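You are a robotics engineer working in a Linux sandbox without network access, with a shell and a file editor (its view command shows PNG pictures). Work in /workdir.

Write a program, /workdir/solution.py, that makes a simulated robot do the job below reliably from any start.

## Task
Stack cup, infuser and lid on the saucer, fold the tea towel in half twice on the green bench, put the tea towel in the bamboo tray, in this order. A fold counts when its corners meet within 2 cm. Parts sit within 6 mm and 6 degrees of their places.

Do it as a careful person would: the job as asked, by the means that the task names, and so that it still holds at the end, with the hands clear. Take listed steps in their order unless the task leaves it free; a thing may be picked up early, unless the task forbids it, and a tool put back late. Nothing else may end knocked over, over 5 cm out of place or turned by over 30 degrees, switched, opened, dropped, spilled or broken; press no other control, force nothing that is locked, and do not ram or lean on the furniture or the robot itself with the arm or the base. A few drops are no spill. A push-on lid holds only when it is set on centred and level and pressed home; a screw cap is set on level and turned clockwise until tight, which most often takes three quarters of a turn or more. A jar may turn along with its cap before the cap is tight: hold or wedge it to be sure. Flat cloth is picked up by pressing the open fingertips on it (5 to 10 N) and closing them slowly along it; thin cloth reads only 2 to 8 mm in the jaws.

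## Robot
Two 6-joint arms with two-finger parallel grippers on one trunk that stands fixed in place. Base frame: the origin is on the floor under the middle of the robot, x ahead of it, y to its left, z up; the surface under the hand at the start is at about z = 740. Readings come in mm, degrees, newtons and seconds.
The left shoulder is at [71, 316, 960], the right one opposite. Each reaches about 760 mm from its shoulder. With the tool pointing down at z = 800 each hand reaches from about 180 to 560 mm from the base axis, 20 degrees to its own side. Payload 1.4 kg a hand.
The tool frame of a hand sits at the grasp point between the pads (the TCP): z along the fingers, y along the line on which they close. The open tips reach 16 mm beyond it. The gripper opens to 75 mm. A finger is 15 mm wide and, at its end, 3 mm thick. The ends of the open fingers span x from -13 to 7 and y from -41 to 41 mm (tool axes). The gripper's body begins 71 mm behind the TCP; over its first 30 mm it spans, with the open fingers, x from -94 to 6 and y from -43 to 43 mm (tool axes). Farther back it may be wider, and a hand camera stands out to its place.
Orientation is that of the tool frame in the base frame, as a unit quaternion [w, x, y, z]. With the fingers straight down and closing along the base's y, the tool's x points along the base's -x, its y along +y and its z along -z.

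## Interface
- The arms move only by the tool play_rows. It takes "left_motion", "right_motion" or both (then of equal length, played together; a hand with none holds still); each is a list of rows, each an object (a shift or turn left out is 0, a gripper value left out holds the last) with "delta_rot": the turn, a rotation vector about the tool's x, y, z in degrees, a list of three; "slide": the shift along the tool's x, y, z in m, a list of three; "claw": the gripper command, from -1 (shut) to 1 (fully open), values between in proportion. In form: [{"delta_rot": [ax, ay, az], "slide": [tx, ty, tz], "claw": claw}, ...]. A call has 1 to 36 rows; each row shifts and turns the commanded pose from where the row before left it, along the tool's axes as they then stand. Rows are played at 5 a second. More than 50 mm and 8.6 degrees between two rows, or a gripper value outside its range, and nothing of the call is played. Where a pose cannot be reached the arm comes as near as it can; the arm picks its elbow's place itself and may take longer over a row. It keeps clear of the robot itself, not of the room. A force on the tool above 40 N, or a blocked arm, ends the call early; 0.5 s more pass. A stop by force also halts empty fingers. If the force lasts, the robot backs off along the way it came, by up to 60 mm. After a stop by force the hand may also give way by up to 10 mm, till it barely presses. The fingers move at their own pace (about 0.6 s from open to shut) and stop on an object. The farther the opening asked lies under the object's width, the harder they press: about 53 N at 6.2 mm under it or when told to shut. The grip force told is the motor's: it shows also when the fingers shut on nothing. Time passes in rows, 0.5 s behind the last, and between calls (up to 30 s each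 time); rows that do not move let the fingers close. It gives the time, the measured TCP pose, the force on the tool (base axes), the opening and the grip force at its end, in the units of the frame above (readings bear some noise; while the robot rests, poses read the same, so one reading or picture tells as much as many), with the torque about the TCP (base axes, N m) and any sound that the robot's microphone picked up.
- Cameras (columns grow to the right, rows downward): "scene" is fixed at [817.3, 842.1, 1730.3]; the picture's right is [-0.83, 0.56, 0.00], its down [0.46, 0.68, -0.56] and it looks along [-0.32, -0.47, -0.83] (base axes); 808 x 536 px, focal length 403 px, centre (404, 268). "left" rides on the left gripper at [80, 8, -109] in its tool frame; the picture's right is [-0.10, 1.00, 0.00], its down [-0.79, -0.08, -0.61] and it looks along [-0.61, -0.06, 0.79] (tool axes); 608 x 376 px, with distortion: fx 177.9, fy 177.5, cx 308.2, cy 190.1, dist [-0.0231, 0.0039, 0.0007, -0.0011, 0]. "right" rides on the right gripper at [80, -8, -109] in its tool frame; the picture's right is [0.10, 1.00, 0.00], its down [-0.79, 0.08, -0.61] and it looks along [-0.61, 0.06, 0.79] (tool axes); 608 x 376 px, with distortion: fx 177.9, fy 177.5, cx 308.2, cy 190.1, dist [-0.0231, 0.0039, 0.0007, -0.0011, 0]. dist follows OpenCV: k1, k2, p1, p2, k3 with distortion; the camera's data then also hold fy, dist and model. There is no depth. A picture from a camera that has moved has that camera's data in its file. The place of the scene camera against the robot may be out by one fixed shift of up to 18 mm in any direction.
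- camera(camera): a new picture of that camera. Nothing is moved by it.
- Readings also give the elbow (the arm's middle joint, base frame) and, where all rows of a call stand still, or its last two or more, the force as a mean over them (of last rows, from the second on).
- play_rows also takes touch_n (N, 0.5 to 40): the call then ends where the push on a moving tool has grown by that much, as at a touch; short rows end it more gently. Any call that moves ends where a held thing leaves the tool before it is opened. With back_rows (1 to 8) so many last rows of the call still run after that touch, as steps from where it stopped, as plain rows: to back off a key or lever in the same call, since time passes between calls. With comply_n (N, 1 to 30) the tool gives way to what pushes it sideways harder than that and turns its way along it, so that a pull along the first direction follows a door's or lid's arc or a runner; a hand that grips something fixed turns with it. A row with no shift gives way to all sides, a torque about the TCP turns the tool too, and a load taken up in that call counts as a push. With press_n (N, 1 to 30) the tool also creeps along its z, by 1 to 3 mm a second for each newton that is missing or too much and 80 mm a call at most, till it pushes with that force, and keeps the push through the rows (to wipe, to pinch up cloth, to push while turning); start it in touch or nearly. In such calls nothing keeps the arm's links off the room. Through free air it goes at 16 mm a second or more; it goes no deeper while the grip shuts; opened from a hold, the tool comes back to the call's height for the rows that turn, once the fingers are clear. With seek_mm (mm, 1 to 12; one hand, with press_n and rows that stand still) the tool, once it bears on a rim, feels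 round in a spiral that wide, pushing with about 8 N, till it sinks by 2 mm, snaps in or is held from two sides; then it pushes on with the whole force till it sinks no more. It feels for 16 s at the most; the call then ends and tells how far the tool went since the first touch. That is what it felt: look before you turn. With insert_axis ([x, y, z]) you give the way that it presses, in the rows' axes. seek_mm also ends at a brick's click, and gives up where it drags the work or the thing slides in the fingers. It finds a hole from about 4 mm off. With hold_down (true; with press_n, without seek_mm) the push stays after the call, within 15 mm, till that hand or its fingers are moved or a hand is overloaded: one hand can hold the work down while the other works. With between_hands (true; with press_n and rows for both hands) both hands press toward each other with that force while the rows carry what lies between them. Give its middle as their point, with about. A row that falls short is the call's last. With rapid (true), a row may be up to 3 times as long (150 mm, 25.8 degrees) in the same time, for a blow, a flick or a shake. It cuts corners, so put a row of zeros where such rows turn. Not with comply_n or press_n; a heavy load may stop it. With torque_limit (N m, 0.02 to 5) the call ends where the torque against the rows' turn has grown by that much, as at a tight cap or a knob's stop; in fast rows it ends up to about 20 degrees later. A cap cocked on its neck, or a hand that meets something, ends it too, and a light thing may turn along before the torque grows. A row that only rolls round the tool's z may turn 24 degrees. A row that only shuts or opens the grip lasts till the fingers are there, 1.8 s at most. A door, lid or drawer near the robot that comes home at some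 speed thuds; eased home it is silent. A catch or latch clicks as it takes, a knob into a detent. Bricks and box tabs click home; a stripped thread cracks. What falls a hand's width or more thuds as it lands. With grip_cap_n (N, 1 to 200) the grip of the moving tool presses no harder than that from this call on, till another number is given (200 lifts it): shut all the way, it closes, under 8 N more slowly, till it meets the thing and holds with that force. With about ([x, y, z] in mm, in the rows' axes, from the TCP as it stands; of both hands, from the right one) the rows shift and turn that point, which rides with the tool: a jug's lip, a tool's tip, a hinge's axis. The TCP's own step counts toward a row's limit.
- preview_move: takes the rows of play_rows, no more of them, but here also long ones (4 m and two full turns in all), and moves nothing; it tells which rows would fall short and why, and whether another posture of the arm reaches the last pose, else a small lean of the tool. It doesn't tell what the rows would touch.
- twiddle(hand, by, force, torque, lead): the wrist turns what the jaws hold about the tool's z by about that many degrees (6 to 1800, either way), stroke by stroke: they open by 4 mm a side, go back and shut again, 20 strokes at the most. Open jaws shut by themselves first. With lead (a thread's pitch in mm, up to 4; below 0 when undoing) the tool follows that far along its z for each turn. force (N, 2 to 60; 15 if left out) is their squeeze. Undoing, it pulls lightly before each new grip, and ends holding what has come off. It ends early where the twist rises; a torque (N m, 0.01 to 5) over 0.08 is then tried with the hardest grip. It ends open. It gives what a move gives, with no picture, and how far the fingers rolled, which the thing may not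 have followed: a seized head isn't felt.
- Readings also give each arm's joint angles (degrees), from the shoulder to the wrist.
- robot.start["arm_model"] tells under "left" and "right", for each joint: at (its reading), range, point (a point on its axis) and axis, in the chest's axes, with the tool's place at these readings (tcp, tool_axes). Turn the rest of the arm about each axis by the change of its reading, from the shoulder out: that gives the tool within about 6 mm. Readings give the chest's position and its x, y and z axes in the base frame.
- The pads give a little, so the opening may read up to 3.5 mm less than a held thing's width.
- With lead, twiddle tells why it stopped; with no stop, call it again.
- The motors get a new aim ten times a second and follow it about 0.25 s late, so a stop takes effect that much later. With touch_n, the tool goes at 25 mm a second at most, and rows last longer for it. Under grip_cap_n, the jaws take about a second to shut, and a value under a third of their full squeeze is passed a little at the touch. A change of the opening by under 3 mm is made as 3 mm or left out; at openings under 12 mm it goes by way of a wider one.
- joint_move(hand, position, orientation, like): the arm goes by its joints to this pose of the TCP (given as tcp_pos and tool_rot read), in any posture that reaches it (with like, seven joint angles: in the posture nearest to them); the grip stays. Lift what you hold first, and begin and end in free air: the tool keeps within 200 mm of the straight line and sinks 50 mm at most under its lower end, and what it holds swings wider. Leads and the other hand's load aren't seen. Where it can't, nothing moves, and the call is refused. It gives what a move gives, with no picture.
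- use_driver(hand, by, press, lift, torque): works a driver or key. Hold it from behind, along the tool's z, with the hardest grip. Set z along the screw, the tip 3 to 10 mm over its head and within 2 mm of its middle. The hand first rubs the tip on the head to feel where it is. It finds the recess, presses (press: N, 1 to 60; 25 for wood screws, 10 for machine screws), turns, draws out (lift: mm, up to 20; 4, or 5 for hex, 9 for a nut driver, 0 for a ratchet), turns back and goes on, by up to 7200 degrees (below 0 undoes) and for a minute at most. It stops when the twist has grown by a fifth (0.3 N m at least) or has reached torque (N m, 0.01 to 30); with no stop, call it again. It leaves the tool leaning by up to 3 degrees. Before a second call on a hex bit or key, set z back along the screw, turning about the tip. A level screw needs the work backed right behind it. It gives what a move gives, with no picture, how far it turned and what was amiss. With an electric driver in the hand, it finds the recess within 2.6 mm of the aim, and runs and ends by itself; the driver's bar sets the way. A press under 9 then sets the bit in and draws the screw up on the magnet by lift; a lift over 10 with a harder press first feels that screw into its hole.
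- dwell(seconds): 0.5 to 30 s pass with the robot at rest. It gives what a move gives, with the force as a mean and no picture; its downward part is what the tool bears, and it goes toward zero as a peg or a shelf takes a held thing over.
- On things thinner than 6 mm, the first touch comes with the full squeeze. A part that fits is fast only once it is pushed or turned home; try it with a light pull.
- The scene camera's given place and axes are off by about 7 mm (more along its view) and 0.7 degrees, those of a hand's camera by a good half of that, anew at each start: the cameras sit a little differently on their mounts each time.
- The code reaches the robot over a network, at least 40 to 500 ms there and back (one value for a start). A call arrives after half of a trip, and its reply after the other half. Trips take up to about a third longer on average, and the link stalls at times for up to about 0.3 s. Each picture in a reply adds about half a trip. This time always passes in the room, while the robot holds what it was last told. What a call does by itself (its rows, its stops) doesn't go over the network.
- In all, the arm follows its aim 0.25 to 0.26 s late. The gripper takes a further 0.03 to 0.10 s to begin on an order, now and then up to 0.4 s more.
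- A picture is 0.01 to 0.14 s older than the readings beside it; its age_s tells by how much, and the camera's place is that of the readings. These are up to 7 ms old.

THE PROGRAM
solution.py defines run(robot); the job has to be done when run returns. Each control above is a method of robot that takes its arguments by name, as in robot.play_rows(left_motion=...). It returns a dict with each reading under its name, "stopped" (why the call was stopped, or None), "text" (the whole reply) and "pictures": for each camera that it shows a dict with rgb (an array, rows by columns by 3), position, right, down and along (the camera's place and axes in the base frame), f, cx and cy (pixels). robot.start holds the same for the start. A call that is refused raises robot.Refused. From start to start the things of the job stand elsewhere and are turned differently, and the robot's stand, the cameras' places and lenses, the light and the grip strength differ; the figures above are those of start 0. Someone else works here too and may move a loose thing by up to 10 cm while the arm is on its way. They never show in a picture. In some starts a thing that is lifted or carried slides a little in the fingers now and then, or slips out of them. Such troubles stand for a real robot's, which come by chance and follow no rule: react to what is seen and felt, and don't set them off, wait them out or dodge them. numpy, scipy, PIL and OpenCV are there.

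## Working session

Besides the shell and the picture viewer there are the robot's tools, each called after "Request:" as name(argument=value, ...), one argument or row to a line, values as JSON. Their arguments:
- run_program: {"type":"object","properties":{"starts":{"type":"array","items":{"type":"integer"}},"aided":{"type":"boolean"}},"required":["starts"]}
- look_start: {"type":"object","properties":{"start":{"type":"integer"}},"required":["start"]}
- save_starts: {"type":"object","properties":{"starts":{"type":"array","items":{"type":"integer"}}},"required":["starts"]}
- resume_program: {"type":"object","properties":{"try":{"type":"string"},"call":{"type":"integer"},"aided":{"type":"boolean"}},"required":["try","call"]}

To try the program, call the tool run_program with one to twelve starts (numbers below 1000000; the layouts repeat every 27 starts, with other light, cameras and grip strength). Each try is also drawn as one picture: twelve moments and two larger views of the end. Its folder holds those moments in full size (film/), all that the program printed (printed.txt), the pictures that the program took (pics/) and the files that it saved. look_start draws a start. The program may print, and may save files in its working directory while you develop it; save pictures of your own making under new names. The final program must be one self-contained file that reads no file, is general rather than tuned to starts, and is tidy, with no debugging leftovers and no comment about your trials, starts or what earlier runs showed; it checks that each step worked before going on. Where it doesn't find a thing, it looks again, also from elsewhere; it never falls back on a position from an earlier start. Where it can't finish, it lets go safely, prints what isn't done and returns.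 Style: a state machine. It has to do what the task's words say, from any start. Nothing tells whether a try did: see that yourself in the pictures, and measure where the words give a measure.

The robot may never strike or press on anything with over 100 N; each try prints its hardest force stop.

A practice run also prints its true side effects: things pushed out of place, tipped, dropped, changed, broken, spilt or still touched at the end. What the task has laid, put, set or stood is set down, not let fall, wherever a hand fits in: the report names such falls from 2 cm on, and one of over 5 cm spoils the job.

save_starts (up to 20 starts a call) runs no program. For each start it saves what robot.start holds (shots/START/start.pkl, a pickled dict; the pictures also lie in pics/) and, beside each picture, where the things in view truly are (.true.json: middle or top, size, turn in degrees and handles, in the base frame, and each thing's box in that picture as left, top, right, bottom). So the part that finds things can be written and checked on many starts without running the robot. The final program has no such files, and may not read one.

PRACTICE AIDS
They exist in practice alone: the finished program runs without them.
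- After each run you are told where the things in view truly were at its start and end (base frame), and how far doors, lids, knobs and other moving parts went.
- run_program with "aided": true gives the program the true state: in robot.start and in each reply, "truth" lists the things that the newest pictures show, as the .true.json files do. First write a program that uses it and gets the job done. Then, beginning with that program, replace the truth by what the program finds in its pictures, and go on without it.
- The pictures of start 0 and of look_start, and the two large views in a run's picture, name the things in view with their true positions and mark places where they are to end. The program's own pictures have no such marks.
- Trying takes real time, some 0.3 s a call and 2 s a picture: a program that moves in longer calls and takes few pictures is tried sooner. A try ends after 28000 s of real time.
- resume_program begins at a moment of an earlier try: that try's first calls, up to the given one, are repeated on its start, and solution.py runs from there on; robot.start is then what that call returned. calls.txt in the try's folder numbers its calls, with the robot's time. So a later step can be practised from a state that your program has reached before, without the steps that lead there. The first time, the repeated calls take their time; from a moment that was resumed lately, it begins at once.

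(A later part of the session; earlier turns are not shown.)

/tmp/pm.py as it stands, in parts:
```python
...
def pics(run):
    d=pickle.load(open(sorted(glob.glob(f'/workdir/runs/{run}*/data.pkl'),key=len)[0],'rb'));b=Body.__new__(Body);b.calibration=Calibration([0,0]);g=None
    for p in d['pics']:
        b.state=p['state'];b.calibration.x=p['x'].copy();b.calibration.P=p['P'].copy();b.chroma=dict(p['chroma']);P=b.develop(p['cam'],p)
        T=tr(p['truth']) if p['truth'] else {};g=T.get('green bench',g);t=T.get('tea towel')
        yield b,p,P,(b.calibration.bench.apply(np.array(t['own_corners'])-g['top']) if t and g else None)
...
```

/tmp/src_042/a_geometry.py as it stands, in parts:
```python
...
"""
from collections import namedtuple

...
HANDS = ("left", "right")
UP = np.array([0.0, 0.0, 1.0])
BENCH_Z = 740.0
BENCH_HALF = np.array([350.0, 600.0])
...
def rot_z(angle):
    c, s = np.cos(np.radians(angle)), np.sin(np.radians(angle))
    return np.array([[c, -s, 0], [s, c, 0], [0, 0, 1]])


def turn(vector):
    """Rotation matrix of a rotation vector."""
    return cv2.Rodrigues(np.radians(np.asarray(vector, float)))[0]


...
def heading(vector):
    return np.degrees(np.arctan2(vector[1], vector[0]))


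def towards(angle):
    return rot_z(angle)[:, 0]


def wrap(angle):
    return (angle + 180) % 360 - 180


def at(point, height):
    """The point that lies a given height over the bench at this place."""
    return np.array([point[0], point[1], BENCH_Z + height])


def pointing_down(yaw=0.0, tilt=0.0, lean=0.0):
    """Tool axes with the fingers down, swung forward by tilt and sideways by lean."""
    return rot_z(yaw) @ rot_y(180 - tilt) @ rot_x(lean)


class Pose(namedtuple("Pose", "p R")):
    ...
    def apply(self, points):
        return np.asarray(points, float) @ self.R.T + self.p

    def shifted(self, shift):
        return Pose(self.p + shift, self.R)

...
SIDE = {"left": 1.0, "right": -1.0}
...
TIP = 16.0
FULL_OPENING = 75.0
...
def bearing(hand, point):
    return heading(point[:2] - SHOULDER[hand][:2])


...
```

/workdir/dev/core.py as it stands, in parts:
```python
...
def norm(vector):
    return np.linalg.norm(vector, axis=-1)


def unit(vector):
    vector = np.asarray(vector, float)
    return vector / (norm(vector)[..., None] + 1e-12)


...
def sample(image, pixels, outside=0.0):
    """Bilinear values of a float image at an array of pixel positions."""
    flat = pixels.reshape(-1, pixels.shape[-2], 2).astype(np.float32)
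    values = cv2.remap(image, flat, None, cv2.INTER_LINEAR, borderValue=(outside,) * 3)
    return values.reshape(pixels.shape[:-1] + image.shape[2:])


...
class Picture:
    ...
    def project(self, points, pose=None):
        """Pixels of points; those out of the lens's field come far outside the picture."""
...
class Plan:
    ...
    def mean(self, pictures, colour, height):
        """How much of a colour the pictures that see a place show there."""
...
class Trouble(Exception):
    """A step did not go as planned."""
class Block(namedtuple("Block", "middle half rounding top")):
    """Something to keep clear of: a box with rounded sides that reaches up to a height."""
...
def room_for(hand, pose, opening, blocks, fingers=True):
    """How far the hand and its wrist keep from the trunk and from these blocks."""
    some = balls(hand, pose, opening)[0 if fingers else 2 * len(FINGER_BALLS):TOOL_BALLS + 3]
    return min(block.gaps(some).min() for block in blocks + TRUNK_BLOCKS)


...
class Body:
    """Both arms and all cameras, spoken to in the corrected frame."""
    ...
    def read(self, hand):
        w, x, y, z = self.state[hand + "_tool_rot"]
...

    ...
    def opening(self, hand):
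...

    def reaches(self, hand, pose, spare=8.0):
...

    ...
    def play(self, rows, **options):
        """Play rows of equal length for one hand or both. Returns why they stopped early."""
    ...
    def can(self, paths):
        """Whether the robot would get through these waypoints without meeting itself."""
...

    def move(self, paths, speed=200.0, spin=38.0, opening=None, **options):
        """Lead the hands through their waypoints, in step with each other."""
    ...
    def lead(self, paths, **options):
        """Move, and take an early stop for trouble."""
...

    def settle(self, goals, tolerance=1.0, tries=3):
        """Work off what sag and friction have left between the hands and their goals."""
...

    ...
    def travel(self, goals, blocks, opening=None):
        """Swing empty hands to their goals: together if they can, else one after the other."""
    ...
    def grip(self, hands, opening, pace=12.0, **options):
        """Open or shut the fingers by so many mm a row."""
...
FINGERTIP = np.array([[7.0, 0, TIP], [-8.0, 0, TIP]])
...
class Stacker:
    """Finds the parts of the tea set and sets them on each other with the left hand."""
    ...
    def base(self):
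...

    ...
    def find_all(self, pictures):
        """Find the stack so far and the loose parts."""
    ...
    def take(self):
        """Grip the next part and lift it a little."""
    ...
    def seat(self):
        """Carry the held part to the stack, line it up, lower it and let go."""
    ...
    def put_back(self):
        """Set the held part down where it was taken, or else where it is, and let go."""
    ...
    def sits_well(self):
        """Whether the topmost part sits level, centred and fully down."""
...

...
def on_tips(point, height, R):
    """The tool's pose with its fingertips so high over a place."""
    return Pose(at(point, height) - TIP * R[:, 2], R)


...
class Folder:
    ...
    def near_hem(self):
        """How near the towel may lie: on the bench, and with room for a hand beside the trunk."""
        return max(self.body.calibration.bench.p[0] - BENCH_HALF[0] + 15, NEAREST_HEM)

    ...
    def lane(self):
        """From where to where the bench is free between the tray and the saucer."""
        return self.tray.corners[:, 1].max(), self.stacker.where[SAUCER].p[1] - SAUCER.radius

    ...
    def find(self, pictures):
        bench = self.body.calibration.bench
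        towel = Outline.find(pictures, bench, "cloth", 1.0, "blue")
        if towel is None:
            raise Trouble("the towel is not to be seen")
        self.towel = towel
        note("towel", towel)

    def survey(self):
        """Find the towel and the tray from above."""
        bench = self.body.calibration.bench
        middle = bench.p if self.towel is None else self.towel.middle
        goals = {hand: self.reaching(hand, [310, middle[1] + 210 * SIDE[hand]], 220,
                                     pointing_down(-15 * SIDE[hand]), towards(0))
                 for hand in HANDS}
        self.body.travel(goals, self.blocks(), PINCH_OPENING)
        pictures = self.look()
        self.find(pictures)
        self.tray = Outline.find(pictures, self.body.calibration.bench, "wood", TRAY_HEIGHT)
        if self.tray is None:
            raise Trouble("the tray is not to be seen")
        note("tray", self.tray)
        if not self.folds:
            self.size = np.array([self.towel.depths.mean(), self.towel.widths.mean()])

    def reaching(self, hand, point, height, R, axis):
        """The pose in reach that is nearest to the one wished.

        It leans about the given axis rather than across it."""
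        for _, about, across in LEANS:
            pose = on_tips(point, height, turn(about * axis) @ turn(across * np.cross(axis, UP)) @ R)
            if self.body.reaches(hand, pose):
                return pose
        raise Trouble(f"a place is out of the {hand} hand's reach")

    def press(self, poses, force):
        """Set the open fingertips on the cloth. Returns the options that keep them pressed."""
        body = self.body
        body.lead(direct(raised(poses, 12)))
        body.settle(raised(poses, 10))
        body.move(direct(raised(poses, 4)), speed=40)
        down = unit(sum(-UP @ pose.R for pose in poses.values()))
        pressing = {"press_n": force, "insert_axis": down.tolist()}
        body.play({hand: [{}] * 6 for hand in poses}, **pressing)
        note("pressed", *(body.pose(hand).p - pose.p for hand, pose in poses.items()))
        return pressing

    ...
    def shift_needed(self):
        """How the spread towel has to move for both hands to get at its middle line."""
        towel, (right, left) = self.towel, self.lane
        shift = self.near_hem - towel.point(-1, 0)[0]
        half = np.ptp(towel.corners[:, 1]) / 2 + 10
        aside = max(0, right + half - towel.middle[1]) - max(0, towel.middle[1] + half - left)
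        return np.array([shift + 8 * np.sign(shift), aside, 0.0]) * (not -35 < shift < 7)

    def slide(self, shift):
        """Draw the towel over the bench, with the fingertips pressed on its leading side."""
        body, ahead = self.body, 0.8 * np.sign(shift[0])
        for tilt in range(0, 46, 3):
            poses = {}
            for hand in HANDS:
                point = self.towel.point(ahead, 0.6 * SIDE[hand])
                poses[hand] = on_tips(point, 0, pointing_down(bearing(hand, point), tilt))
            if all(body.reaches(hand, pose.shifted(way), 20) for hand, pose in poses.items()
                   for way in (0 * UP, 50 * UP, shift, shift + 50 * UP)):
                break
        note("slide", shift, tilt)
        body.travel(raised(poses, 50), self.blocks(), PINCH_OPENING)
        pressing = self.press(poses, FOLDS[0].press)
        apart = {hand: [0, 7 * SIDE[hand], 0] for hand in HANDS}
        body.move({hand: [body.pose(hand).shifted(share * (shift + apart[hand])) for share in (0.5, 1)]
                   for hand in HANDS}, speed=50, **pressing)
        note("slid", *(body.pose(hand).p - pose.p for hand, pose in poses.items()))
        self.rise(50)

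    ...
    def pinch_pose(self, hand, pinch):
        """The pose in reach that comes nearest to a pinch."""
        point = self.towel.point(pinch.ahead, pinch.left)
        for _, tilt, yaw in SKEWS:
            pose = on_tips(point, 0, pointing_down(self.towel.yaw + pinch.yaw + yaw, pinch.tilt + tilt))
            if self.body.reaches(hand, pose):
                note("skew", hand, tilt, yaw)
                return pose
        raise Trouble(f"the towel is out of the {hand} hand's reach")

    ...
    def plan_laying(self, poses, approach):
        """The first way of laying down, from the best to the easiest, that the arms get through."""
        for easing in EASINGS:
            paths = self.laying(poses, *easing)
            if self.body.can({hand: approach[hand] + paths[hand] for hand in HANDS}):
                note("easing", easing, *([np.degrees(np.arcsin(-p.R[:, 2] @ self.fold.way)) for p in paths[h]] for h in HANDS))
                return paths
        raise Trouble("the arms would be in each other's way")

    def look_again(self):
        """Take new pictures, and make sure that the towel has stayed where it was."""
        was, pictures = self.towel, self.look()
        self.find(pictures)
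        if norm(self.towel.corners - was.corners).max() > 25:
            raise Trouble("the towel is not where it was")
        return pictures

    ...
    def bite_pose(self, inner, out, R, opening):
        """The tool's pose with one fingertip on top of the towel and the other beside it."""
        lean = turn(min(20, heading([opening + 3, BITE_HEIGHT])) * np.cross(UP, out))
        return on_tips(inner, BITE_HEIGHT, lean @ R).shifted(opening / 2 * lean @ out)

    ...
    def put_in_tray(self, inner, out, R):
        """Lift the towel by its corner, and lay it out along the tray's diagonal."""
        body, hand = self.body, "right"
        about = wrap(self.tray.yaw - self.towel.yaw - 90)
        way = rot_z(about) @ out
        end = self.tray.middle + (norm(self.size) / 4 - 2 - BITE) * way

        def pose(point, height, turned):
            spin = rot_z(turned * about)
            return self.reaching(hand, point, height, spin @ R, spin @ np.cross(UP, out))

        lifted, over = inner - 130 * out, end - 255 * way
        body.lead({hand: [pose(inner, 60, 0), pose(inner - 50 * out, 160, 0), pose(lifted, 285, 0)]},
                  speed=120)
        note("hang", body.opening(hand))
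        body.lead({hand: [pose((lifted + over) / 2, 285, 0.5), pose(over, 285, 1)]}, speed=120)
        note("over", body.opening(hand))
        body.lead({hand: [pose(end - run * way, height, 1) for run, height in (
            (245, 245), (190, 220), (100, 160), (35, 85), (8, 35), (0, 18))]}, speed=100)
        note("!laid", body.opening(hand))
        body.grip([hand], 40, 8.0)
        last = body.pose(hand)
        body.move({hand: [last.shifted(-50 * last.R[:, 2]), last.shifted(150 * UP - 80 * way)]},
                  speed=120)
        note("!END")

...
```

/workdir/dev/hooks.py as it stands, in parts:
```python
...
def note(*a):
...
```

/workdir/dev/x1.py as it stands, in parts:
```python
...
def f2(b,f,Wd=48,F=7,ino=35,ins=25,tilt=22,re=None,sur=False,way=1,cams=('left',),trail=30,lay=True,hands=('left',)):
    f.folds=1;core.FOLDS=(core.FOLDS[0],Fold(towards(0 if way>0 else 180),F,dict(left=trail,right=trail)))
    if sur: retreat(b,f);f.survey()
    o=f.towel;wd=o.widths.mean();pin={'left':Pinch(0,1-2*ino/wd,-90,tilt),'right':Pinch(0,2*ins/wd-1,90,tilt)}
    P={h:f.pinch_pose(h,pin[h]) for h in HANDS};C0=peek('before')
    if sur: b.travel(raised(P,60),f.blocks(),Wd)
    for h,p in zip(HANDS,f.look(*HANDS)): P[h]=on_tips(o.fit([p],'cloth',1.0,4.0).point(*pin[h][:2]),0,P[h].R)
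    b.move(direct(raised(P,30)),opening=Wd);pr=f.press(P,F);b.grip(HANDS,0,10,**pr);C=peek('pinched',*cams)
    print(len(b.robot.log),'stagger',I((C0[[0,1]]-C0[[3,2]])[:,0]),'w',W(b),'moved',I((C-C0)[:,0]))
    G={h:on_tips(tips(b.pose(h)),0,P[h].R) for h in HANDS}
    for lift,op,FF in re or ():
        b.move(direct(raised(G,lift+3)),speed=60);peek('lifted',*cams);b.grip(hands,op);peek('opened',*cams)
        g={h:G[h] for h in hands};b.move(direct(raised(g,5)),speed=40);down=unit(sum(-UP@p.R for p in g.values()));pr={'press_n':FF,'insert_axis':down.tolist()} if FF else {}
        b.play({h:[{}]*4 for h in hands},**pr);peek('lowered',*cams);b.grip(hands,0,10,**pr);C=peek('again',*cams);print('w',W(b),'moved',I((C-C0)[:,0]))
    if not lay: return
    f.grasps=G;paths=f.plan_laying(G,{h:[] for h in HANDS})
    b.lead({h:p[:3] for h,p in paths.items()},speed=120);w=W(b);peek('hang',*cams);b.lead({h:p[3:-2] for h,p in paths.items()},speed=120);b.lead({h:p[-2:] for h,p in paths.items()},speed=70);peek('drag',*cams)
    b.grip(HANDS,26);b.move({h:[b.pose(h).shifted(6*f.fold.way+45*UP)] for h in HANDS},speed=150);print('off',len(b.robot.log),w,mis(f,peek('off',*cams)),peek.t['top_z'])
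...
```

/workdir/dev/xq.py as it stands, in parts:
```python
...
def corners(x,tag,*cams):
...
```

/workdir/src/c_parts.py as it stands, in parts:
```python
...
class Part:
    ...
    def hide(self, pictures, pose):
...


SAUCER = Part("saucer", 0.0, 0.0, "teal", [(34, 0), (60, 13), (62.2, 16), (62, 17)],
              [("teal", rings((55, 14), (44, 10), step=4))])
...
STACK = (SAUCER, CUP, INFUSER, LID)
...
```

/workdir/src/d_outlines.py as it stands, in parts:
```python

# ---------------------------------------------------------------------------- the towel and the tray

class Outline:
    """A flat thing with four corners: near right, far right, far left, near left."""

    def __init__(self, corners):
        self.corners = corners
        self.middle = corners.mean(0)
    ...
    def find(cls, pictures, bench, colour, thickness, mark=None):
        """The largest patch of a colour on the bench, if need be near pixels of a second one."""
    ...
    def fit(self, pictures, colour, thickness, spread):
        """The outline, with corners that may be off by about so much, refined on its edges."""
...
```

View /tmp/a.png

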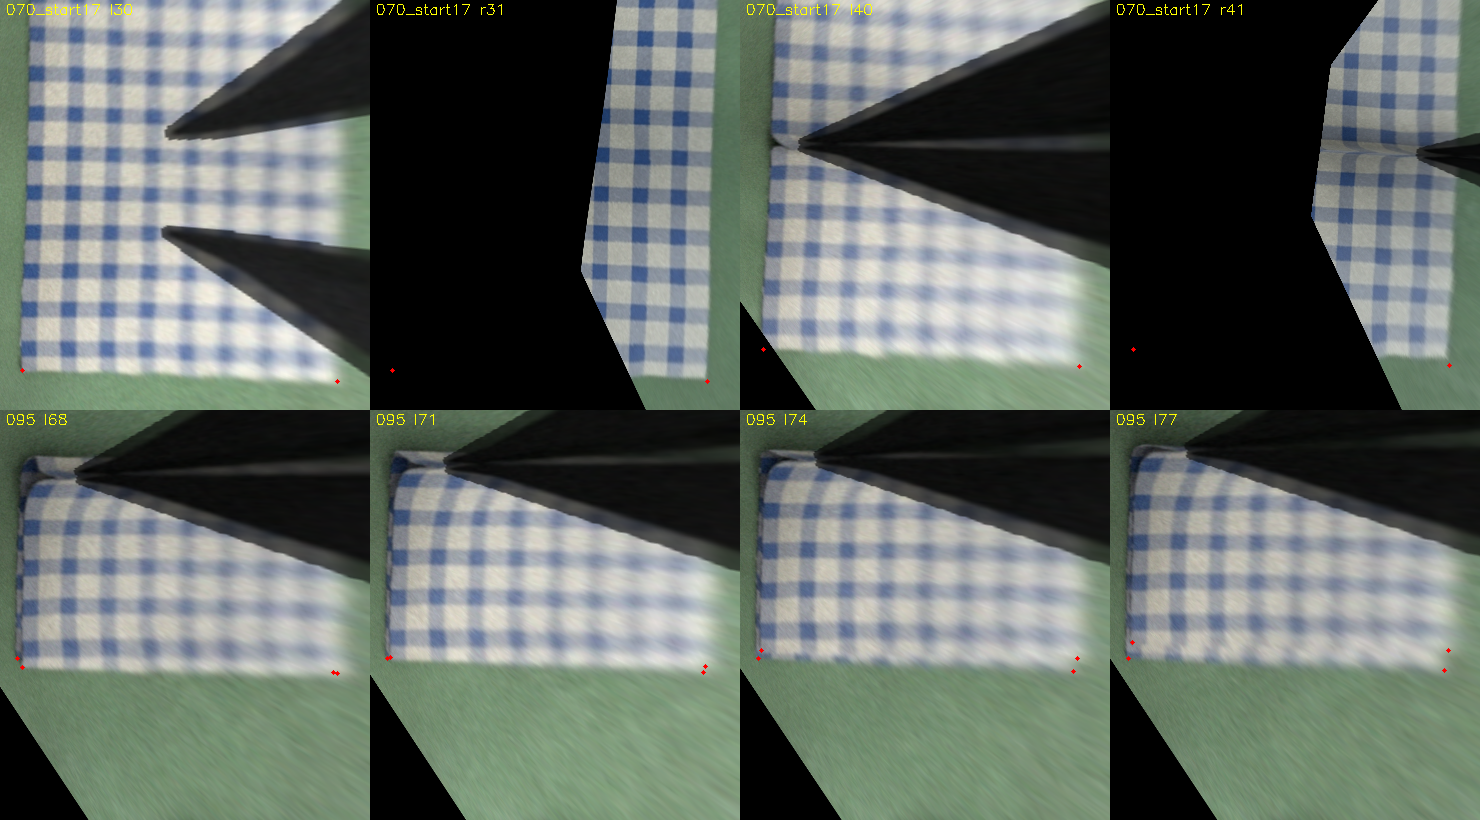

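```bash
cd /workdir; cat > /tmp/pm2.py <<'E'
import sys;sys.path.insert(0,'/tmp')
from pm import *
def stripes(picture, origin, along, inward, period=None):
    depths = np.arange(-25.0, 150)
    pixels = picture.project(origin + np.arange(-40, 40, 2)[:, None, None] * along + depths[:, None] * inward)
    ok=sample(picture.clear, pixels)[:,:110].min(1)>.99
    if ok.sum()<10: return None
    rgb=sample(picture.rgb, pixels[ok])
    normal=np.linalg.svd(rgb[:,45:110].reshape(-1,3),full_matrices=False)[2][2]
    bench=rgb.mean(0)@normal
    bench=bench/np.median(bench[:12])
    k=np.argmax(bench<.5);edge=depths[k]-.5+bench[k:k+8].sum()-(1-bench[max(0,k-8):k]).sum()
    red=rgb[...,0].mean(0)
    def wave(P,lo,hi):
        w=np.clip(np.minimum(depths-edge-lo,edge+hi-depths),0,8);A=np.c_[np.cos(2*np.pi*(depths-edge)/P),np.sin(2*np.pi*(depths-edge)/P),np.ones(len(depths)),depths]
        c,res=np.linalg.lstsq(A*w[:,None],red*w,rcond=None)[:2];return np.arctan2(c[1],c[0])*P/2/np.pi%P,res[0]
    Ps=np.arange(34,46,.2);P=Ps[np.argmin([wave(P,5,125)[1] for P in Ps])]
    return ok.sum(),edge,P,wave(40,12,66)[0],wave(40,15,100)[0]
for run,calls in (('070_start17',(30,31,40,41)),('070_start5',range(99)),('070_start11',range(99)),('095',range(60,99))):
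    for b,p,P,C in pics(run):
        if p['call'] in calls and C is not None and (run[1]=='9' or p['tag'] in('easing','pressed')) and (p['cam']!='scene' or run[1]=='9'):
            flat=norm(C[0]-C[3])>100
            if flat!=(run[1]=='7'): continue
            a=unit(C[2]-C[3]);Y=np.cross(UP,a);o=at(C[3]+55*a if p['cam']!='right' else C[2]-55*a,2)
            t=55/315 if p['cam']!='right' else 1-55/315
            print(run,p['call'],p['cam'],'p',np.round(((1-t)*(C[0]-C[3])+t*(C[1]-C[2]))@Y,1),np.round(stripes(P,o,a,-Y) or 0,1))
E
python3 /tmp/pm2.py
```

```text
070_start17 30 left p -453.8 [40.  -0.4 39.2  2.6  2.8]
070_start17 31 right p -456.5 [24.   0.7 39.2  2.8  2.7]
070_start17 40 left p -417.8 [32.  -1.8 39.2  3.9  4.1]
070_start17 41 right p -419.1 [20.   2.9 39.   3.6  3. ]
070_start5 32 left p -455.7 [40.  -0.  39.6  2.2  2.3]
070_start5 33 right p -458.2 [20.   1.3 39.4  3.3  3.3]
070_start5 42 left p -416.2 [28.  -2.4 39.6  4.2  4.5]
070_start5 43 right p -418.8 [18.   9.8 38.6  5.3  3.9]
070_start11 29 left p -453.1 [40.   2.4 39.   1.1  1.1]
070_start11 30 right p -457.0 [21.   0.  39.2  3.4  3.3]
070_start11 39 left p -417.0 [27.   2.7 38.6  2.6  2.4]
070_start11 40 right p -419.7 [17.  -8.2 45.8  5.6  9.9]
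095 60 scene p -8.9 [40.  -2.1 45.8  4.3  7.4]
095 62 left p -8.5 [40.  -1.2 37.   2.2  2.6]
095 63 scene p -8.5 [40.  -0.7 42.6  3.7  3.7]
095 65 left p -8.5 [40.  -2.3 40.   2.7  3.6]
095 66 scene p -8.5 [40.  -0.6 39.8  3.5  3.3]
095 68 left p -7.5 [40.  -3.7 40.8  3.2  4.3]
095 69 scene p -7.5 [40.  -1.4 39.   3.5  3.2]
095 71 left p 1.9 [40.  -5.2 40.8  4.5  5.6]
095 72 scene p 1.9 [40.  -5.4 39.2  8.3  7.5]
095 74 left p 8.9 [ 40.  -11.5  41.   11.1  11.4]
095 75 scene p 8.9 [ 40.  -12.1  39.2  14.5  14.4]
095 77 left p 17.0 [ 40.  -14.1  40.8  13.6  14.4]
095 78 scene p 17.0 [ 40.  -13.3  39.4  15.4  15.5]
095 80 left p 20.4 [ 40.  -10.2  40.6  11.1  11.2]
095 81 scene p 20.4 [40.  -5.  39.4  7.7  7.1]
095 84 left p 20.4 [40.  -4.6 40.2  5.2  5.7]
095 85 right p 21.7 [ 38.  -12.6  40.2  14.7  15.6]
095 86 scene p 20.4 [40.  -3.  39.2  5.2  5. ]
```

```bash
cd /workdir; cp src/g_towel.py dev/g_towel_old.txt
cat >> src/d_outlines.py <<'E'

    def side(self, ahead, left):
        """A point of the right or left side, and the way inward from it."""
        return self.point(ahead, left), unit(self.point(ahead, -left) - self.point(ahead, left))


def cross_section(picture, origin, inward):
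    """Look across the towel's side near a point of it.

    Returns how far inward of that point the side lies, and how far inward of the side the
    check of the top layer is at its lightest, which is None where too little is in view."""
    depths = np.arange(-35.0, 100.0)
    grid = origin + np.arange(-40, 40, 2)[:, None, None] * np.cross(inward, UP) + depths[:, None] * inward
    pixels = picture.project(grid + 2 * UP)
    rgb, clear = sample(picture.rgb, pixels), sample(picture.clear, pixels) > 0.99
    inside = rgb[clear & (depths > 20)]
    if len(inside) < 300 or clear[:, abs(depths) < 25].sum(0).min() < 6:
        raise Trouble("the towel's side is not in view")
    neither_white_nor_blue = np.linalg.svd(inside, full_matrices=False)[2][2]
    bench = (clear * (rgb @ neither_white_nor_blue)).sum(0) / (clear.sum(0) + 1e-6)
    bench /= np.median(bench[10:20])
    border = 18 + np.argmax(bench[18:] < 0.5)
    edge = depths[border - 8] - 0.5 + bench[border - 8:border + 8].sum()
    weights = np.clip(np.minimum(depths - edge - 12, edge + 66 - depths), 0, 8)
    rows = clear[:, weights > 0].all(1)
    if rows.sum() < 8:
        return edge, None
    angles = 2 * np.pi * (depths - edge) / CHECK_PERIOD
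    waves = np.c_[np.cos(angles), np.sin(angles), np.ones(len(depths)), depths] * weights[:, None]
    wave = np.linalg.lstsq(waves, weights * rgb[rows, :, 0].mean(0), rcond=None)[0]
    return edge, heading(wave) / 360 * CHECK_PERIOD
E
python3 - <<'E'
p='/workdir/src/d_outlines.py';s=open(p).read()
s=s.replace('''the towel and the tray

class''','''the towel and the tray

CHECK_PERIOD = 39.5
TRAY_HEIGHT, TRAY_FLOOR = 30.0, 5.0


class''');open(p,'w').write(s)
E
cat > src/g_towel.py <<'E'


# ---------------------------------------------------------------------------- folding

PINCH_OPENING, PINCH_PRESS = 48.0, 7.5
NEAREST_HEM, SPINE_Y = 294.0, 40.0
PINCH_INSET = 35.0
SLACK = 35.0
LEDGE = 5.5
BITE, BITE_HEIGHT = 48.0, 7.0
# Stations of a crease on its way down: how far before its end, how high, and the hands' lean.
FIRST_ARC = ((235, 258, 0), (205, 228, 0), (185, 215, 0), (215, 200, 0), (195, 185, 0),
             (140, 150, 0), (70, 95, 0), (35, 50, 0), (22, 24, 0))
SECOND_ARC = ((209, 167, 0), (185, 135, 4), (120, 99, 16), (75, 52, 32), (50, 26, 40),
              (20, 22, 40), (0, 6, 40))
TRAY_ARC = ((255, 285), (245, 245), (190, 220), (100, 160), (35, 85), (8, 35), (0, 18))
LEANS = sorted((0.4 * abs(about) + abs(across) + 1e-3 * (about ** 2 + across ** 2), about, across)
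               for about in range(-60, 61, 4) for across in range(-32, 33, 4))
SKEWS = sorted((0.5 * abs(tilt) + abs(yaw), tilt, yaw) for tilt in range(0, 21, 2)
               for yaw in range(-18, 19, 3))


def on_tips(point, height, R):
    """The tool's pose with its fingertips so high over a place."""
    return Pose(at(point, height) - TIP * R[:, 2], R)


def tips(pose):
    return pose.apply([0, 0, TIP])


def raised(poses, height):
    return {hand: pose.shifted(height * UP) for hand, pose in poses.items()}


def direct(poses):
    return {hand: [pose] for hand, pose in poses.items()}


class Folder:
    """Folds the towel: both hands lift each fold by the ends of its crease and lay it down.

    The first fold leaves a narrow ledge of the lower layer uncovered, so that the second pinch
    gets hold of that layer too."""

    def __init__(self, body, stacker):
        self.body, self.stacker = body, stacker
        self.towel = self.tray = self.size = self.grasps = self.check = None
        self.folds = 0

    @property
    def near_hem(self):
        """How near the towel may lie: on the bench, and with room for a hand beside the trunk."""
        return max(self.body.calibration.bench.p[0] - BENCH_HALF[0] + 15, NEAREST_HEM)

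    @property
    def lane(self):
        """From where to where the bench is free between the tray and the saucer."""
        return self.tray.corners[:, 1].max(), self.stacker.where[SAUCER].p[1] - SAUCER.radius

    def blocks(self):
        if self.tray is None:
            return self.stacker.blocks()
        half = np.ptp(self.tray.corners, axis=0)[:2] / 2
        return self.stacker.blocks() + [Block(self.tray.middle, half, 0.0, BENCH_Z + TRAY_HEIGHT)]

    def look(self, *names):
        pictures = [self.body.look(name) for name in names or (*HANDS, "scene")]
        for part, pose in self.stacker.where.items():
            part.hide(pictures, pose)
        return pictures

    def find_towel(self, pictures):
        towel = Outline.find(pictures, self.body.calibration.bench, "cloth", 1.0, "blue")
        if towel is None:
            raise Trouble("the towel is not to be seen")
        self.towel = towel
        note("towel", towel)

    def find_tray(self, pictures):
        tray = Outline.find(pictures, self.body.calibration.bench, "wood", TRAY_HEIGHT)
        if tray is None:
            raise Trouble("the tray is not to be seen")
        self.tray = tray
        note("tray", tray)

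    def survey(self, ahead=0.0):
        """Find the towel and the tray from above."""
        middle = 0.5 * self.body.calibration.bench.p[1] - 30
        self.body.travel({hand: self.reaching(hand, [310 + ahead, middle + 220 * SIDE[hand]], 220,
                                              pointing_down(-10 * SIDE[hand]), towards(0))
                          for hand in HANDS}, self.blocks(), PINCH_OPENING)
        pictures = self.look()
        self.find_tray(pictures)
        self.find_towel(pictures)
        if not self.folds:
            self.size = np.array([self.towel.depths.mean(), self.towel.widths.mean()])

    def look_again(self):
        """Take new pictures, and make sure that the towel has stayed where it was."""
        was, pictures = self.towel, self.look()
        self.find_towel(pictures)
        if norm(self.towel.corners - was.corners).max() > 25:
            raise Trouble("the towel is not where it was")
        return dict(zip(HANDS, pictures))

    def reaching(self, hand, point, height, R, axis):
        """The pose in reach that is nearest to the one wished.

        It leans about the given axis rather than across it."""
        for _, about, across in LEANS:
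            pose = on_tips(point, height, turn(about * axis) @ turn(across * np.cross(axis, UP)) @ R)
            if self.body.reaches(hand, pose):
                return pose
        raise Trouble(f"a place is out of the {hand} hand's reach")

    def touching(self, hand, point, yaw, tilt):
        """The pose in reach that is nearest to the one wished and has both fingertips down."""
        for _, more, skew in SKEWS:
            pose = on_tips(point, 0, pointing_down(yaw + skew, tilt + more))
            if self.body.reaches(hand, pose):
                note("skew", hand, more, skew)
                return pose
        raise Trouble(f"the towel is out of the {hand} hand's reach")

    def press(self, poses):
        """Set the open fingertips on the cloth. Returns the options that keep them pressed."""
        body = self.body
        body.lead(direct(raised(poses, 16)))
        body.settle(raised(poses, 14))
        body.move(direct(raised(poses, 5)), speed=40)
        down = unit(sum(-UP @ pose.R for pose in poses.values()))
        pressing = {"press_n": PINCH_PRESS, "insert_axis": down.tolist()}
        body.play({hand: [{}] * 6 for hand in poses}, **pressing)
        note("pressed", *(body.pose(hand).p - pose.p for hand, pose in poses.items()))
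        return pressing

    def withdraw(self, hands=HANDS):
        """Take the hands up and to their own sides."""
        for shift in ([0, 0, 45.0], [0, 50, 70.0]):
            self.body.move({hand: [self.body.pose(hand).shifted(np.multiply(shift, [1, SIDE[hand], 1]))]
                            for hand in hands}, speed=150)

    def shift_needed(self):
        """How the spread towel has to move for both hands to get at its middle line."""
        towel, (right, left) = self.towel, self.lane
        shift = self.near_hem - towel.point(-1, 0)[0]
        half = np.ptp(towel.corners[:, 1]) / 2 + 12
        goal = min(max(np.clip(towel.middle[1], -90, 50), right + half), left - half)
        aside = goal - towel.middle[1]
        needed = not -35 < shift < 7 or towel.middle[1] < -130 and aside > 20
        return needed * np.array([shift + 8 * np.sign(shift), aside, 0.0])

    def slide(self, shift):
        """Draw the towel over the bench, with the fingertips pressed on its leading side."""
        body, ahead = self.body, 0.8 * np.sign(shift[0])
        for tilt in range(0, 46, 3):
            poses = {}
            for hand in HANDS:
                point = self.towel.point(ahead, 0.6 * SIDE[hand])
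                poses[hand] = on_tips(point, 0, pointing_down(bearing(hand, point), tilt))
            if all(body.reaches(hand, pose.shifted(way), 20) for hand, pose in poses.items()
                   for way in (0 * UP, 50 * UP, shift, shift + 50 * UP)):
                break
        note("slide", shift, tilt)
        body.travel(raised(poses, 50), self.blocks(), PINCH_OPENING)
        self.look_again()
        pressing = self.press(poses)
        apart = {hand: [0, 7 * SIDE[hand], 0] for hand in HANDS}
        body.move({hand: [body.pose(hand).shifted(share * (shift + apart[hand])) for share in (0.5, 1)]
                   for hand in HANDS}, speed=50, **pressing)
        body.move(direct(raised({hand: body.pose(hand) for hand in HANDS}, 50)))

    def laying(self, grasps, way, end, arc, leans):
        """The hands' ways from a pinch: up till the towel hangs free, and down along an arc."""
        middle = sum(map(tips, grasps.values())) / 2
        stations = [(middle, 60, 0, 0), (middle, arc[0][1] - 50, 0, 0.5)]
        stations += [(end - before * way, height, lean, 1) for before, height, lean in arc]
        paths = {hand: [] for hand in HANDS}
        for place, height, lean, squared in stations:
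            spin = rot_z(-squared * self.towel.yaw)
            axis = spin @ rot_z(self.towel.yaw) @ np.cross(UP, way)
            for hand, grasp in grasps.items():
                offset = spin @ (tips(grasp) - middle)
                R = turn((lean + leans[hand] * (height > 60)) * axis) @ spin @ grasp.R
                paths[hand].append(self.reaching(hand, place + offset + unit(offset), height, R, axis))
        return paths

    def plan_laying(self, grasps, approach):
        """The first way of laying down, from the best to the easiest, that the arms get through."""
        right, left = self.lane
        if self.folds:
            y = sum(map(tips, grasps.values()))[1] / 2
            ways = [(towards(180), [self.near_hem + 45 + out, y, 0], SECOND_ARC, {"left": 0, "right": 0})
                    for out in (0, 20, -20, 40, 60)]
        else:
            y = min(max(SPINE_Y, right + 265), left - 125)
            ways = [(towards(90), [self.near_hem + self.size[0] / 2 + out, y, 0], FIRST_ARC,
                     {"left": lean, "right": -lean / 3})
                    for lean, out in ((0, 0), (15, 0), (30, 0), (30, 20), (42, 20), (42, 40))]
        for way in ways:
            paths = self.laying(grasps, *way)
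            if (min(room_for(hand, pose, 0.0, self.blocks()) for hand in HANDS for pose in paths[hand]) > 3
                    and self.body.can({hand: approach[hand] + paths[hand] for hand in HANDS})):
                note("easing", way[1], way[3], *([np.degrees(np.arcsin(-p.R[:, 2] @ way[0])) for p in paths[h]] for h in HANDS))
                return paths
        raise Trouble("the arms would be in each other's way")

    def close_pinch(self, poses, pressing, way, surplus):
        """Shut the pressed fingers, and make sure that they have drawn in both sides of every
        layer and that the side toward way is longer by the surplus."""
        body, towel = self.body, self.towel
        body.grip(HANDS, 0, 10.0, **pressing)
        sides = np.sign((towel.corners - towel.middle) @ way)
        seen = Outline(towel.corners - 14 * sides[:, None] * way).fit(self.look(), "cloth", 1.0, 12.0)
        drawn = sides @ (towel.corners - seen.corners) @ way / 2
        off = [2 * (seen.middle - tips(body.pose(hand))) @ way - surplus for hand in HANDS]
        note("PINCHED", [body.opening(hand) for hand in HANDS], off, drawn, seen)
        if min(map(body.opening, HANDS)) < 0.8 or drawn < 16 or max(map(abs, off)) > 24:
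            body.grip(HANDS, PINCH_OPENING, 10.0, **pressing)
            self.withdraw()
            raise Trouble("the pinch did not take the towel well")
        self.grasps = {hand: on_tips(tips(body.pose(hand)), 0, pose.R) for hand, pose in poses.items()}

    def pinch_first(self):
        """Pinch up a crease a little to the right of the middle, with one hand behind the other."""
        body, share = self.body, 1 - 2 * PINCH_INSET / self.size[0]
        places = {"left": (-share, -SLACK / self.size[1]), "right": (share, -SLACK / self.size[1])}
        poses = {hand: self.touching(hand, self.towel.point(*places[hand]), self.towel.yaw, tilt)
                 for hand, tilt in zip(HANDS, (25, 32))}
        body.travel({hand: self.reaching(hand, tips(pose) + [0, 45 * SIDE[hand], 0], 85, pose.R, towards(0))
                     for hand, pose in poses.items()}, self.blocks(), PINCH_OPENING)
        self.plan_laying(poses, direct(poses))
        checks = []
        for hand, picture in self.look_again().items():
            seen = self.towel.fit([picture], "cloth", 1.0, 4.0)
            poses[hand] = on_tips(seen.point(*places[hand]), 0, poses[hand].R)
            checks.append(cross_section(picture, *seen.side(0.9 * places[hand][0], -1))[1])
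        note("aim", *map(tips, poses.values()), checks)
        if checks == [None, None]:
            raise Trouble("the towel's side is not in view")
        self.check = next(check for check in checks[::-1] if check is not None)
        self.close_pinch(poses, self.press(poses), self.towel.side(0, -1)[1], SLACK)

    def ledge(self, picture, origin, inward):
        """How far the lower layer stands out from under the top one; None if that can't be seen."""
        edge = cross_section(picture, origin, inward)[0]
        check = cross_section(picture, origin + edge * inward, inward)[1]
        return None if check is None else (check - self.check + 10) % CHECK_PERIOD - 10

    def lift(self, paths):
        """Lift the pinched towel, and make sure that both hands still hold it."""
        self.body.lead({hand: path[:3] for hand, path in paths.items()}, speed=120)
        note("hang", [self.body.opening(hand) for hand in HANDS])
        if min(map(self.body.opening, HANDS)) < 0.5:
            raise Trouble("the towel has slipped from a hand")

    def release(self, way):
        body = self.body
        body.grip(HANDS, 26)
        body.move({hand: [body.pose(hand).shifted(6 * way + 25 * UP)] for hand in HANDS}, speed=150)
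        self.grasps = None
        self.folds += 1
        self.withdraw()

    def lay_first(self):
        """Lay the towel down folded, and draw its top layer on until the ledge shows under it."""
        body, way = self.body, towards(90)
        paths = self.plan_laying(self.grasps, {hand: [] for hand in HANDS})
        self.lift(paths)
        body.lead({hand: path[3:] for hand, path in paths.items()}, speed=100)
        goals = {hand: path[-1] for hand, path in paths.items()}
        for _ in range(9):
            ledges = {}
            for hand, picture in zip(HANDS, self.look(*HANDS)):
                origin = at(tips(body.pose(hand)), 0) - (self.size[1] - SLACK - 30) / 2 * way
                ledges[hand] = self.ledge(picture, origin + [8 * SIDE[hand], 0, 0], way)
            note("!ledge", *ledges.values(), *(tips(body.pose(hand)) for hand in HANDS))
            known = [ledge for ledge in ledges.values() if ledge is not None]
            if not known or min(known) > LEDGE - 1.5:
                break
            for hand, ledge in ledges.items():
                step = LEDGE - (np.mean(known) if ledge is None else ledge)
                goals[hand] = goals[hand].shifted(np.clip(step, 0, LEDGE) * way)
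            body.settle(goals, 0.7, 2)
        self.release(way)

    def pinch_second(self):
        """Pinch up the middle of the half towel: on its spine, and on the ledge of its open side."""
        body, towel = self.body, self.towel
        poses = {"left": self.touching("left", towel.point(0, 1), towel.yaw - 90, 22),
                 "right": self.touching("right", towel.point(0, -1), towel.yaw + 90, 28)}
        body.travel(raised(poses, 50), self.blocks(), PINCH_OPENING)
        self.plan_laying(poses, direct(poses))
        insets = {"left": 5.0, "right": 2.5}
        for hand, picture in self.look_again().items():
            origin, inward = self.towel.fit([picture], "cloth", 1.0, 4.0).side(0, SIDE[hand])
            edge = cross_section(picture, origin, inward)[0]
            note("side", hand, edge, origin)
            R = poses[hand].R
            poses[hand] = Pose(origin + (edge + insets[hand]) * inward - R @ FINGERTIP[0], R)
        for last in (False, False, True):
            pressing = self.press(poses)
            picture, corner = self.look("right")[0], body.pose("right").apply(FINGERTIP[0])
            picture.pose = picture.pose.shifted((BENCH_Z + 1 - corner[2]) * UP)
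            off = cross_section(picture, at(corner, 0), inward)[0] + insets["right"]
            note("!corner", off, corner)
            if abs(off) < 2 or last:
                break
            poses["right"] = Pose(at(corner, 0) + off * inward - R @ FINGERTIP[0], R)
        self.close_pinch(poses, pressing, -self.towel.ahead, 0.0)

    def lay_second(self):
        """Lay the half towel down folded, and draw its layers taut."""
        paths = self.plan_laying(self.grasps, {hand: [] for hand in HANDS})
        self.lift(paths)
        self.body.lead({hand: path[3:-2] for hand, path in paths.items()}, speed=100)
        self.body.lead({hand: path[-2:] for hand, path in paths.items()}, speed=70)
        self.release(towards(180))

    def lies_folded(self):
        """Whether the towel has the size that its folds should give it, within two centimetres."""
        size = self.size / [max(1, self.folds), 2]
        return max(abs(np.r_[self.towel.depths - size[0], self.towel.widths - size[1]])) < 20

    def bite_pose(self, inner, out, R, opening):
        """The tool's pose with one fingertip on top of the towel and the other beside it."""
        lean = turn(min(20, heading([opening + 3, BITE_HEIGHT])) * np.cross(UP, out))
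        return on_tips(inner, BITE_HEIGHT, lean @ R).shifted(opening / 2 * lean @ out)

    @property
    def diagonal(self):
        """The way from the middle of the folded towel to where its four corners meet."""
        return towards(self.towel.yaw - heading(self.size))

    def bite(self):
        """Take the corner where the four corners meet, so that no layer can slide.

        One fingertip pins the layers, and the other sweeps the corner up against it."""
        body, hand, out = self.body, "right", self.diagonal
        inner = self.towel.corners[1] - BITE * out
        R = self.touching(hand, inner + BITE * out, heading(out) + 90, 0).R
        body.travel({hand: self.bite_pose(inner, out, R, BITE + 16).shifted(75 * UP)},
                    self.blocks(), BITE + 16)
        inner = self.towel.fit([self.look_again()[hand]], "cloth", 5.0, 4.0).corners[1] - BITE * out
        note("bite at", inner + BITE * out, self.towel.corners[1])
        pressing = self.press({hand: self.bite_pose(inner, out, R, BITE + 16).shifted(2 * UP)})
        for _ in range(5):
            widths = np.linspace(body.opening(hand), 0, 1 + max(2, int(body.opening(hand) / 4)))
            poses = [self.bite_pose(inner, out, R, max(width, 6)) for width in widths]
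            if not body.play({hand: list(map(row, poses, poses[1:], widths[1:])) + [{}] * 2}, **pressing):
                break
        note("!BITTEN", body.opening(hand))
        if body.opening(hand) < 1.5:
            body.grip([hand], BITE, 10.0)
            self.withdraw([hand])
            raise Trouble("the fingers did not take the towel's corner")
        self.grasps = {hand: on_tips(inner, 0, R)}

    def put_in_tray(self):
        """Lift the towel by its corner, and lay it out along the tray's diagonal."""
        body, hand, out = self.body, "right", self.diagonal
        inner, R = tips(self.grasps[hand]), self.grasps[hand].R
        about = wrap(self.tray.yaw - self.towel.yaw - 90)
        way = rot_z(about) @ out
        end = self.tray.middle + (norm(self.size) / 4 - 2 - BITE) * way

        def pose(point, height, turned):
            spin = rot_z(turned * about)
            return self.reaching(hand, point, height, spin @ R, spin @ np.cross(UP, out))

        arc = [pose(end - before * way, height, 1) for before, height in TRAY_ARC]
        lifted, top = inner - 130 * out, TRAY_ARC[0][1]
        body.lead({hand: [pose(inner, 60, 0), pose(inner - 50 * out, 160, 0), pose(lifted, top, 0)]},
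                  speed=120)
        note("!hang", body.opening(hand))
        body.lead({hand: [pose((lifted + tips(arc[0])) / 2, top, 0.5), arc[0]]}, speed=120)
        note("!over", body.opening(hand))
        body.lead({hand: arc[1:]}, speed=100)
        note("!laid", body.opening(hand))
        body.grip([hand], 40, 8.0)
        self.grasps, last = None, body.pose(hand)
        body.move({hand: [last.shifted(-50 * last.R[:, 2]), last.shifted(150 * UP - 80 * way)]}, speed=120)
        note("!END")

    def lies_in_tray(self):
        """Whether the towel's outline lies within the tray's."""
        local = (self.towel.corners - self.tray.middle) @ rot_z(self.tray.yaw)
        return (abs(local[:, :2]) < np.array([self.tray.depths.mean(), self.tray.widths.mean()]) / 2).all()
E
cat > src/h_job.py <<'E'


# ---------------------------------------------------------------------------- the job

TRIES = 4
LOOKOUTS = ((300, 980, 0, 0), (400, 950, 15, 28), (350, 1000, -20, 15), (330, 930, 35, 20))


class Job:
    """The state machine: each state does one step, checks it and returns the next state."""

    def __init__(self, robot):
        self.body = Body(robot)
        self.stacker = Stacker(self.body)
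        self.folder = Folder(self.body, self.stacker)
        self.counts = Counter()
        self.undone = ["stack the tea set", "fold the towel twice", "put the towel in the tray"]

    def once_more(self, what, limit=TRIES):
        """Count a repetition of something, and tell whether it is still within its limit."""
        key = what, self.stacker.stacked, self.folder.folds
        self.counts[key] += 1
        return self.counts[key] < limit

    def run(self, state):
        while state:
            note("state", state.__name__)
            try:
                state = state()
            except (Trouble, self.body.robot.Refused) as trouble:
                print(f"{state.__name__}: {trouble}")
                state = self.recover()
        for step in self.undone:
            print("not done:", step)

    def recover(self):
        """Let go of what is held. Returns the state that looks anew, or None to give up."""
        try:
            if self.stacker.held is not None:
                self.stacker.put_back()
            if self.folder.grasps is not None:
                self.folder.put_down()
        except (Trouble, self.body.robot.Refused) as trouble:
            print("could not let go:", trouble)
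            return None
        if not self.once_more("trouble"):
            return None
        return self.find_parts if self.stacker.stacked < len(STACK) else self.find_towel

    def look_out(self, x, z, yaw, tilt):
        self.body.travel({hand: Pose(np.array([x, 300 * SIDE[hand], z]), pointing_down(yaw * SIDE[hand], tilt))
                          for hand in HANDS}, self.folder.blocks(), FULL_OPENING)
        return [self.body.look(hand) for hand in HANDS]

    def find_parts(self):
        first = self.counts["trouble", self.stacker.stacked, 0]
        pictures = [self.body.look("scene")]
        for k in (first, first + 1):
            pictures += self.look_out(*LOOKOUTS[k % len(LOOKOUTS)])[:1]
        self.stacker.find_all(pictures)
        return self.take_part

    def take_part(self):
        self.stacker.take()
        return self.seat_part

    def seat_part(self):
        self.stacker.seat()
        return self.check_part

    def check_part(self):
        if not self.stacker.sits_well():
            if not self.once_more("seat", 2):
                raise Trouble(f"the {self.stacker.base.name} does not sit well")
            self.stacker.stacked -= 1
        if self.stacker.stacked < len(STACK):
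            return self.take_part
        self.undone.remove("stack the tea set")
        return self.find_towel

    def find_towel(self):
        folder = self.folder
        folder.survey(30.0 * self.counts["trouble", len(STACK), folder.folds])
        note("!FOUND", folder.folds, folder.towel)
        if folder.folds:
            return self.check_fold
        if folder.shift_needed().any() and self.once_more("slide"):
            return self.slide_towel
        return self.first_fold

    def slide_towel(self):
        self.folder.slide(self.folder.shift_needed())
        return self.find_towel

    def first_fold(self):
        self.folder.pinch_first()
        self.folder.lay_first()
        return self.find_towel

    def check_fold(self):
        if not self.folder.lies_folded():
            print("the towel's corners may not meet")
        if self.folder.folds == 1:
            return self.second_fold
        if "fold the towel twice" in self.undone:
            self.undone.remove("fold the towel twice")
        return self.move_towel

    def second_fold(self):
        self.folder.pinch_second()
        self.folder.lay_second()
        return self.find_towel

    def move_towel(self):
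        self.folder.bite()
        self.folder.put_in_tray()
        return self.check_tray

    def check_tray(self):
        self.folder.survey()
        if self.folder.lies_in_tray():
            self.undone.remove("put the towel in the tray")
        return None


def run(robot):
    job = Job(robot)
    job.run(job.find_parts)
E
sed -i 's/^from collections import namedtuple/from collections import Counter, namedtuple/' src/a_geometry.py
python3 - <<'E'
p='/workdir/src/g_towel.py';s=open(p).read()
s=s.replace('''    def lay_first(self):''','''    def put_down(self):
        """Lower the hands that hold the towel, and let go of it."""
        body, hands, self.grasps = self.body, list(self.grasps), None
        body.move({hand: [on_tips(tips(body.pose(hand)), TRAY_HEIGHT + 5, body.pose(hand).R)]
                   for hand in hands}, speed=80)
        body.grip(hands, PINCH_OPENING)
        self.withdraw(hands)

    def lay_first(self):''');open(p,'w').write(s)
E
cat dev/build.py; python3 dev/build.py; cat /tmp/plan2.py; sed -n 1,40p src/c_parts.py
```

```text
import glob,sys,re
src=''.join(open(f).read() for f in sorted(glob.glob('/workdir/src/[a-z]_*.py')))
open('/workdir/dev/core.py','w').write(src+'\nfrom hooks import note\n')
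if len(sys.argv)>1:
    import ast
    lines=src.split('\n');drop=set()
    for n in ast.walk(ast.parse(src)):
        if isinstance(n,ast.Expr) and isinstance(n.value,ast.Call) and getattr(n.value.func,'id','')=='note': drop|=set(range(n.lineno-1,n.end_lineno))
    open('/workdir/solution.py','w').write('\n'.join(l for i,l in enumerate(lines) if i not in drop))
import sys;sys.path.insert(0,'/workdir/dev')
from tutil import *
import core
L=[]
core.note=lambda *a:L.append(a)
def mutual(a,b):
    A=balls('left',a,48);B=balls('right',b,48);return (norm(A[:,None,:3]-B[None,:,:3])-A[:,None,3]-B[None,:,3]).min()
for s in (map(int,sys.argv[1].split(',')) if len(sys.argv)>1 else range(27)):
    d,T=shot(s);b=np.array(T['green bench']['top'],float)
    body=Body.__new__(Body);body.calibration=Calibration(b[:2]);st=Stacker(body);f=Folder(body,st)
    p=true_foot(T,'saucer')
    for part in STACK: st.where[part]=upright(at(p,part.seat))
    st.handle=-90
    C=np.array(T['tea towel']['own_corners'],float);C[:,2]=740;f.towel=Outline(C);f.tray=Outline(rectangle([150,112.5])+b+[-150,-370,0]);f.size=np.array([312,455.])
    sh=f.shift_needed();f.towel=Outline(C+sh);o=f'{s} b{b[:2].astype(int)} sh{sh[:2].round()}';t=time.time()
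    for k in (0,1):
        f.folds=k;best=None
        for pin in f.pinch_choices():
            L.clear()
            try:
                costs,poses=zip(*(f.pinch_pose(h,pin[h]) for h in HANDS));poses=dict(zip(HANDS,poses));c,paths=f.laying(poses)
            except Trouble as e: continue
            room=min(room_for(h,q,48,f.blocks()) for h in HANDS for q in [poses[h]]+paths[h]);mu=[int(mutual(a,b_)) for a,b_ in zip([poses['left']]+paths['left'],[poses['right']]+paths['right'])]
            tot=sum(costs)+c+5*max(0,-room)+5*max(0,-20-min(mu))+10*(pin["left"].ahead>0)
            if best is None or tot<best[0]: best=(tot,f" | {'L' if pin['left'].ahead>0 else 'R'} {[l[2:] for l in L if l[0]=='skew']} lay {max(L[-1][1]):.0f} end{np.round(L[-1][1][-2:]).astype(int)} room {room:.0f} mut {mu[0]},{min(mu[1:])}",paths)
        if not best: o+=' NONE';break
        o+=best[1];e=sum(tips(best[2][h][-1]) for h in HANDS)/2
        f.towel=Outline(rectangle([156,112])+at(e+[0,112,0],0))
    print(o,f'{time.time()-t:.1f}s')


# ---------------------------------------------------------------------------- the tea set

def rings(*circles, step=1):
    return np.vstack([radius * CIRCLE[::step] + height * UP for radius, height in circles])


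def upright(point):
    return Pose(np.array(point, float), np.eye(3))


def slant(pose):
    return np.degrees(np.arccos(np.clip(pose.R[2, 2], -1, 1)))


class Part:
    """A round part. Its pose has the origin in the middle of its foot and z along its axis.

    seat: the height of its foot in the finished stack. entry: how far it goes into the part
    under it. profile: (radius, height) of its outside, from the foot up. patches: (colour, points)
    that it shows from above, with x leading away from the camera. mouth: the colour and radius
    of its opening."""

    def __init__(self, name, seat, entry, colour, profile, patches, mouth=None):
        self.name, self.seat, self.entry = name, seat, entry
        self.colour, self.mouth = colour, mouth
        self.radius, self.height = np.max(profile, axis=0)
        self.profile = np.array([(0, 0), *profile, (0, self.height)], float)
        self.hull = rings(*profile, step=3)
        around = (self.radius + 9) * CIRCLE[::4]
        around[:, 2] = (around[:, 0] > 0) * max(z for r, z in profile if r > 0.7 * self.radius)
        self.patches = [(colour, 1, points) for colour, points in patches]
        self.patches.append((patches[0][0], 0, around))

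    def likeness(self, pictures, places, level):
        """For each place, from 0 to 1, how much the pictures show this part standing there."""
        score = np.ones(len(places))
        for colour, wanted, points in self.patches:
            hits, seen = np.full(len(places), 0.02), np.full(len(places), 0.1)
```

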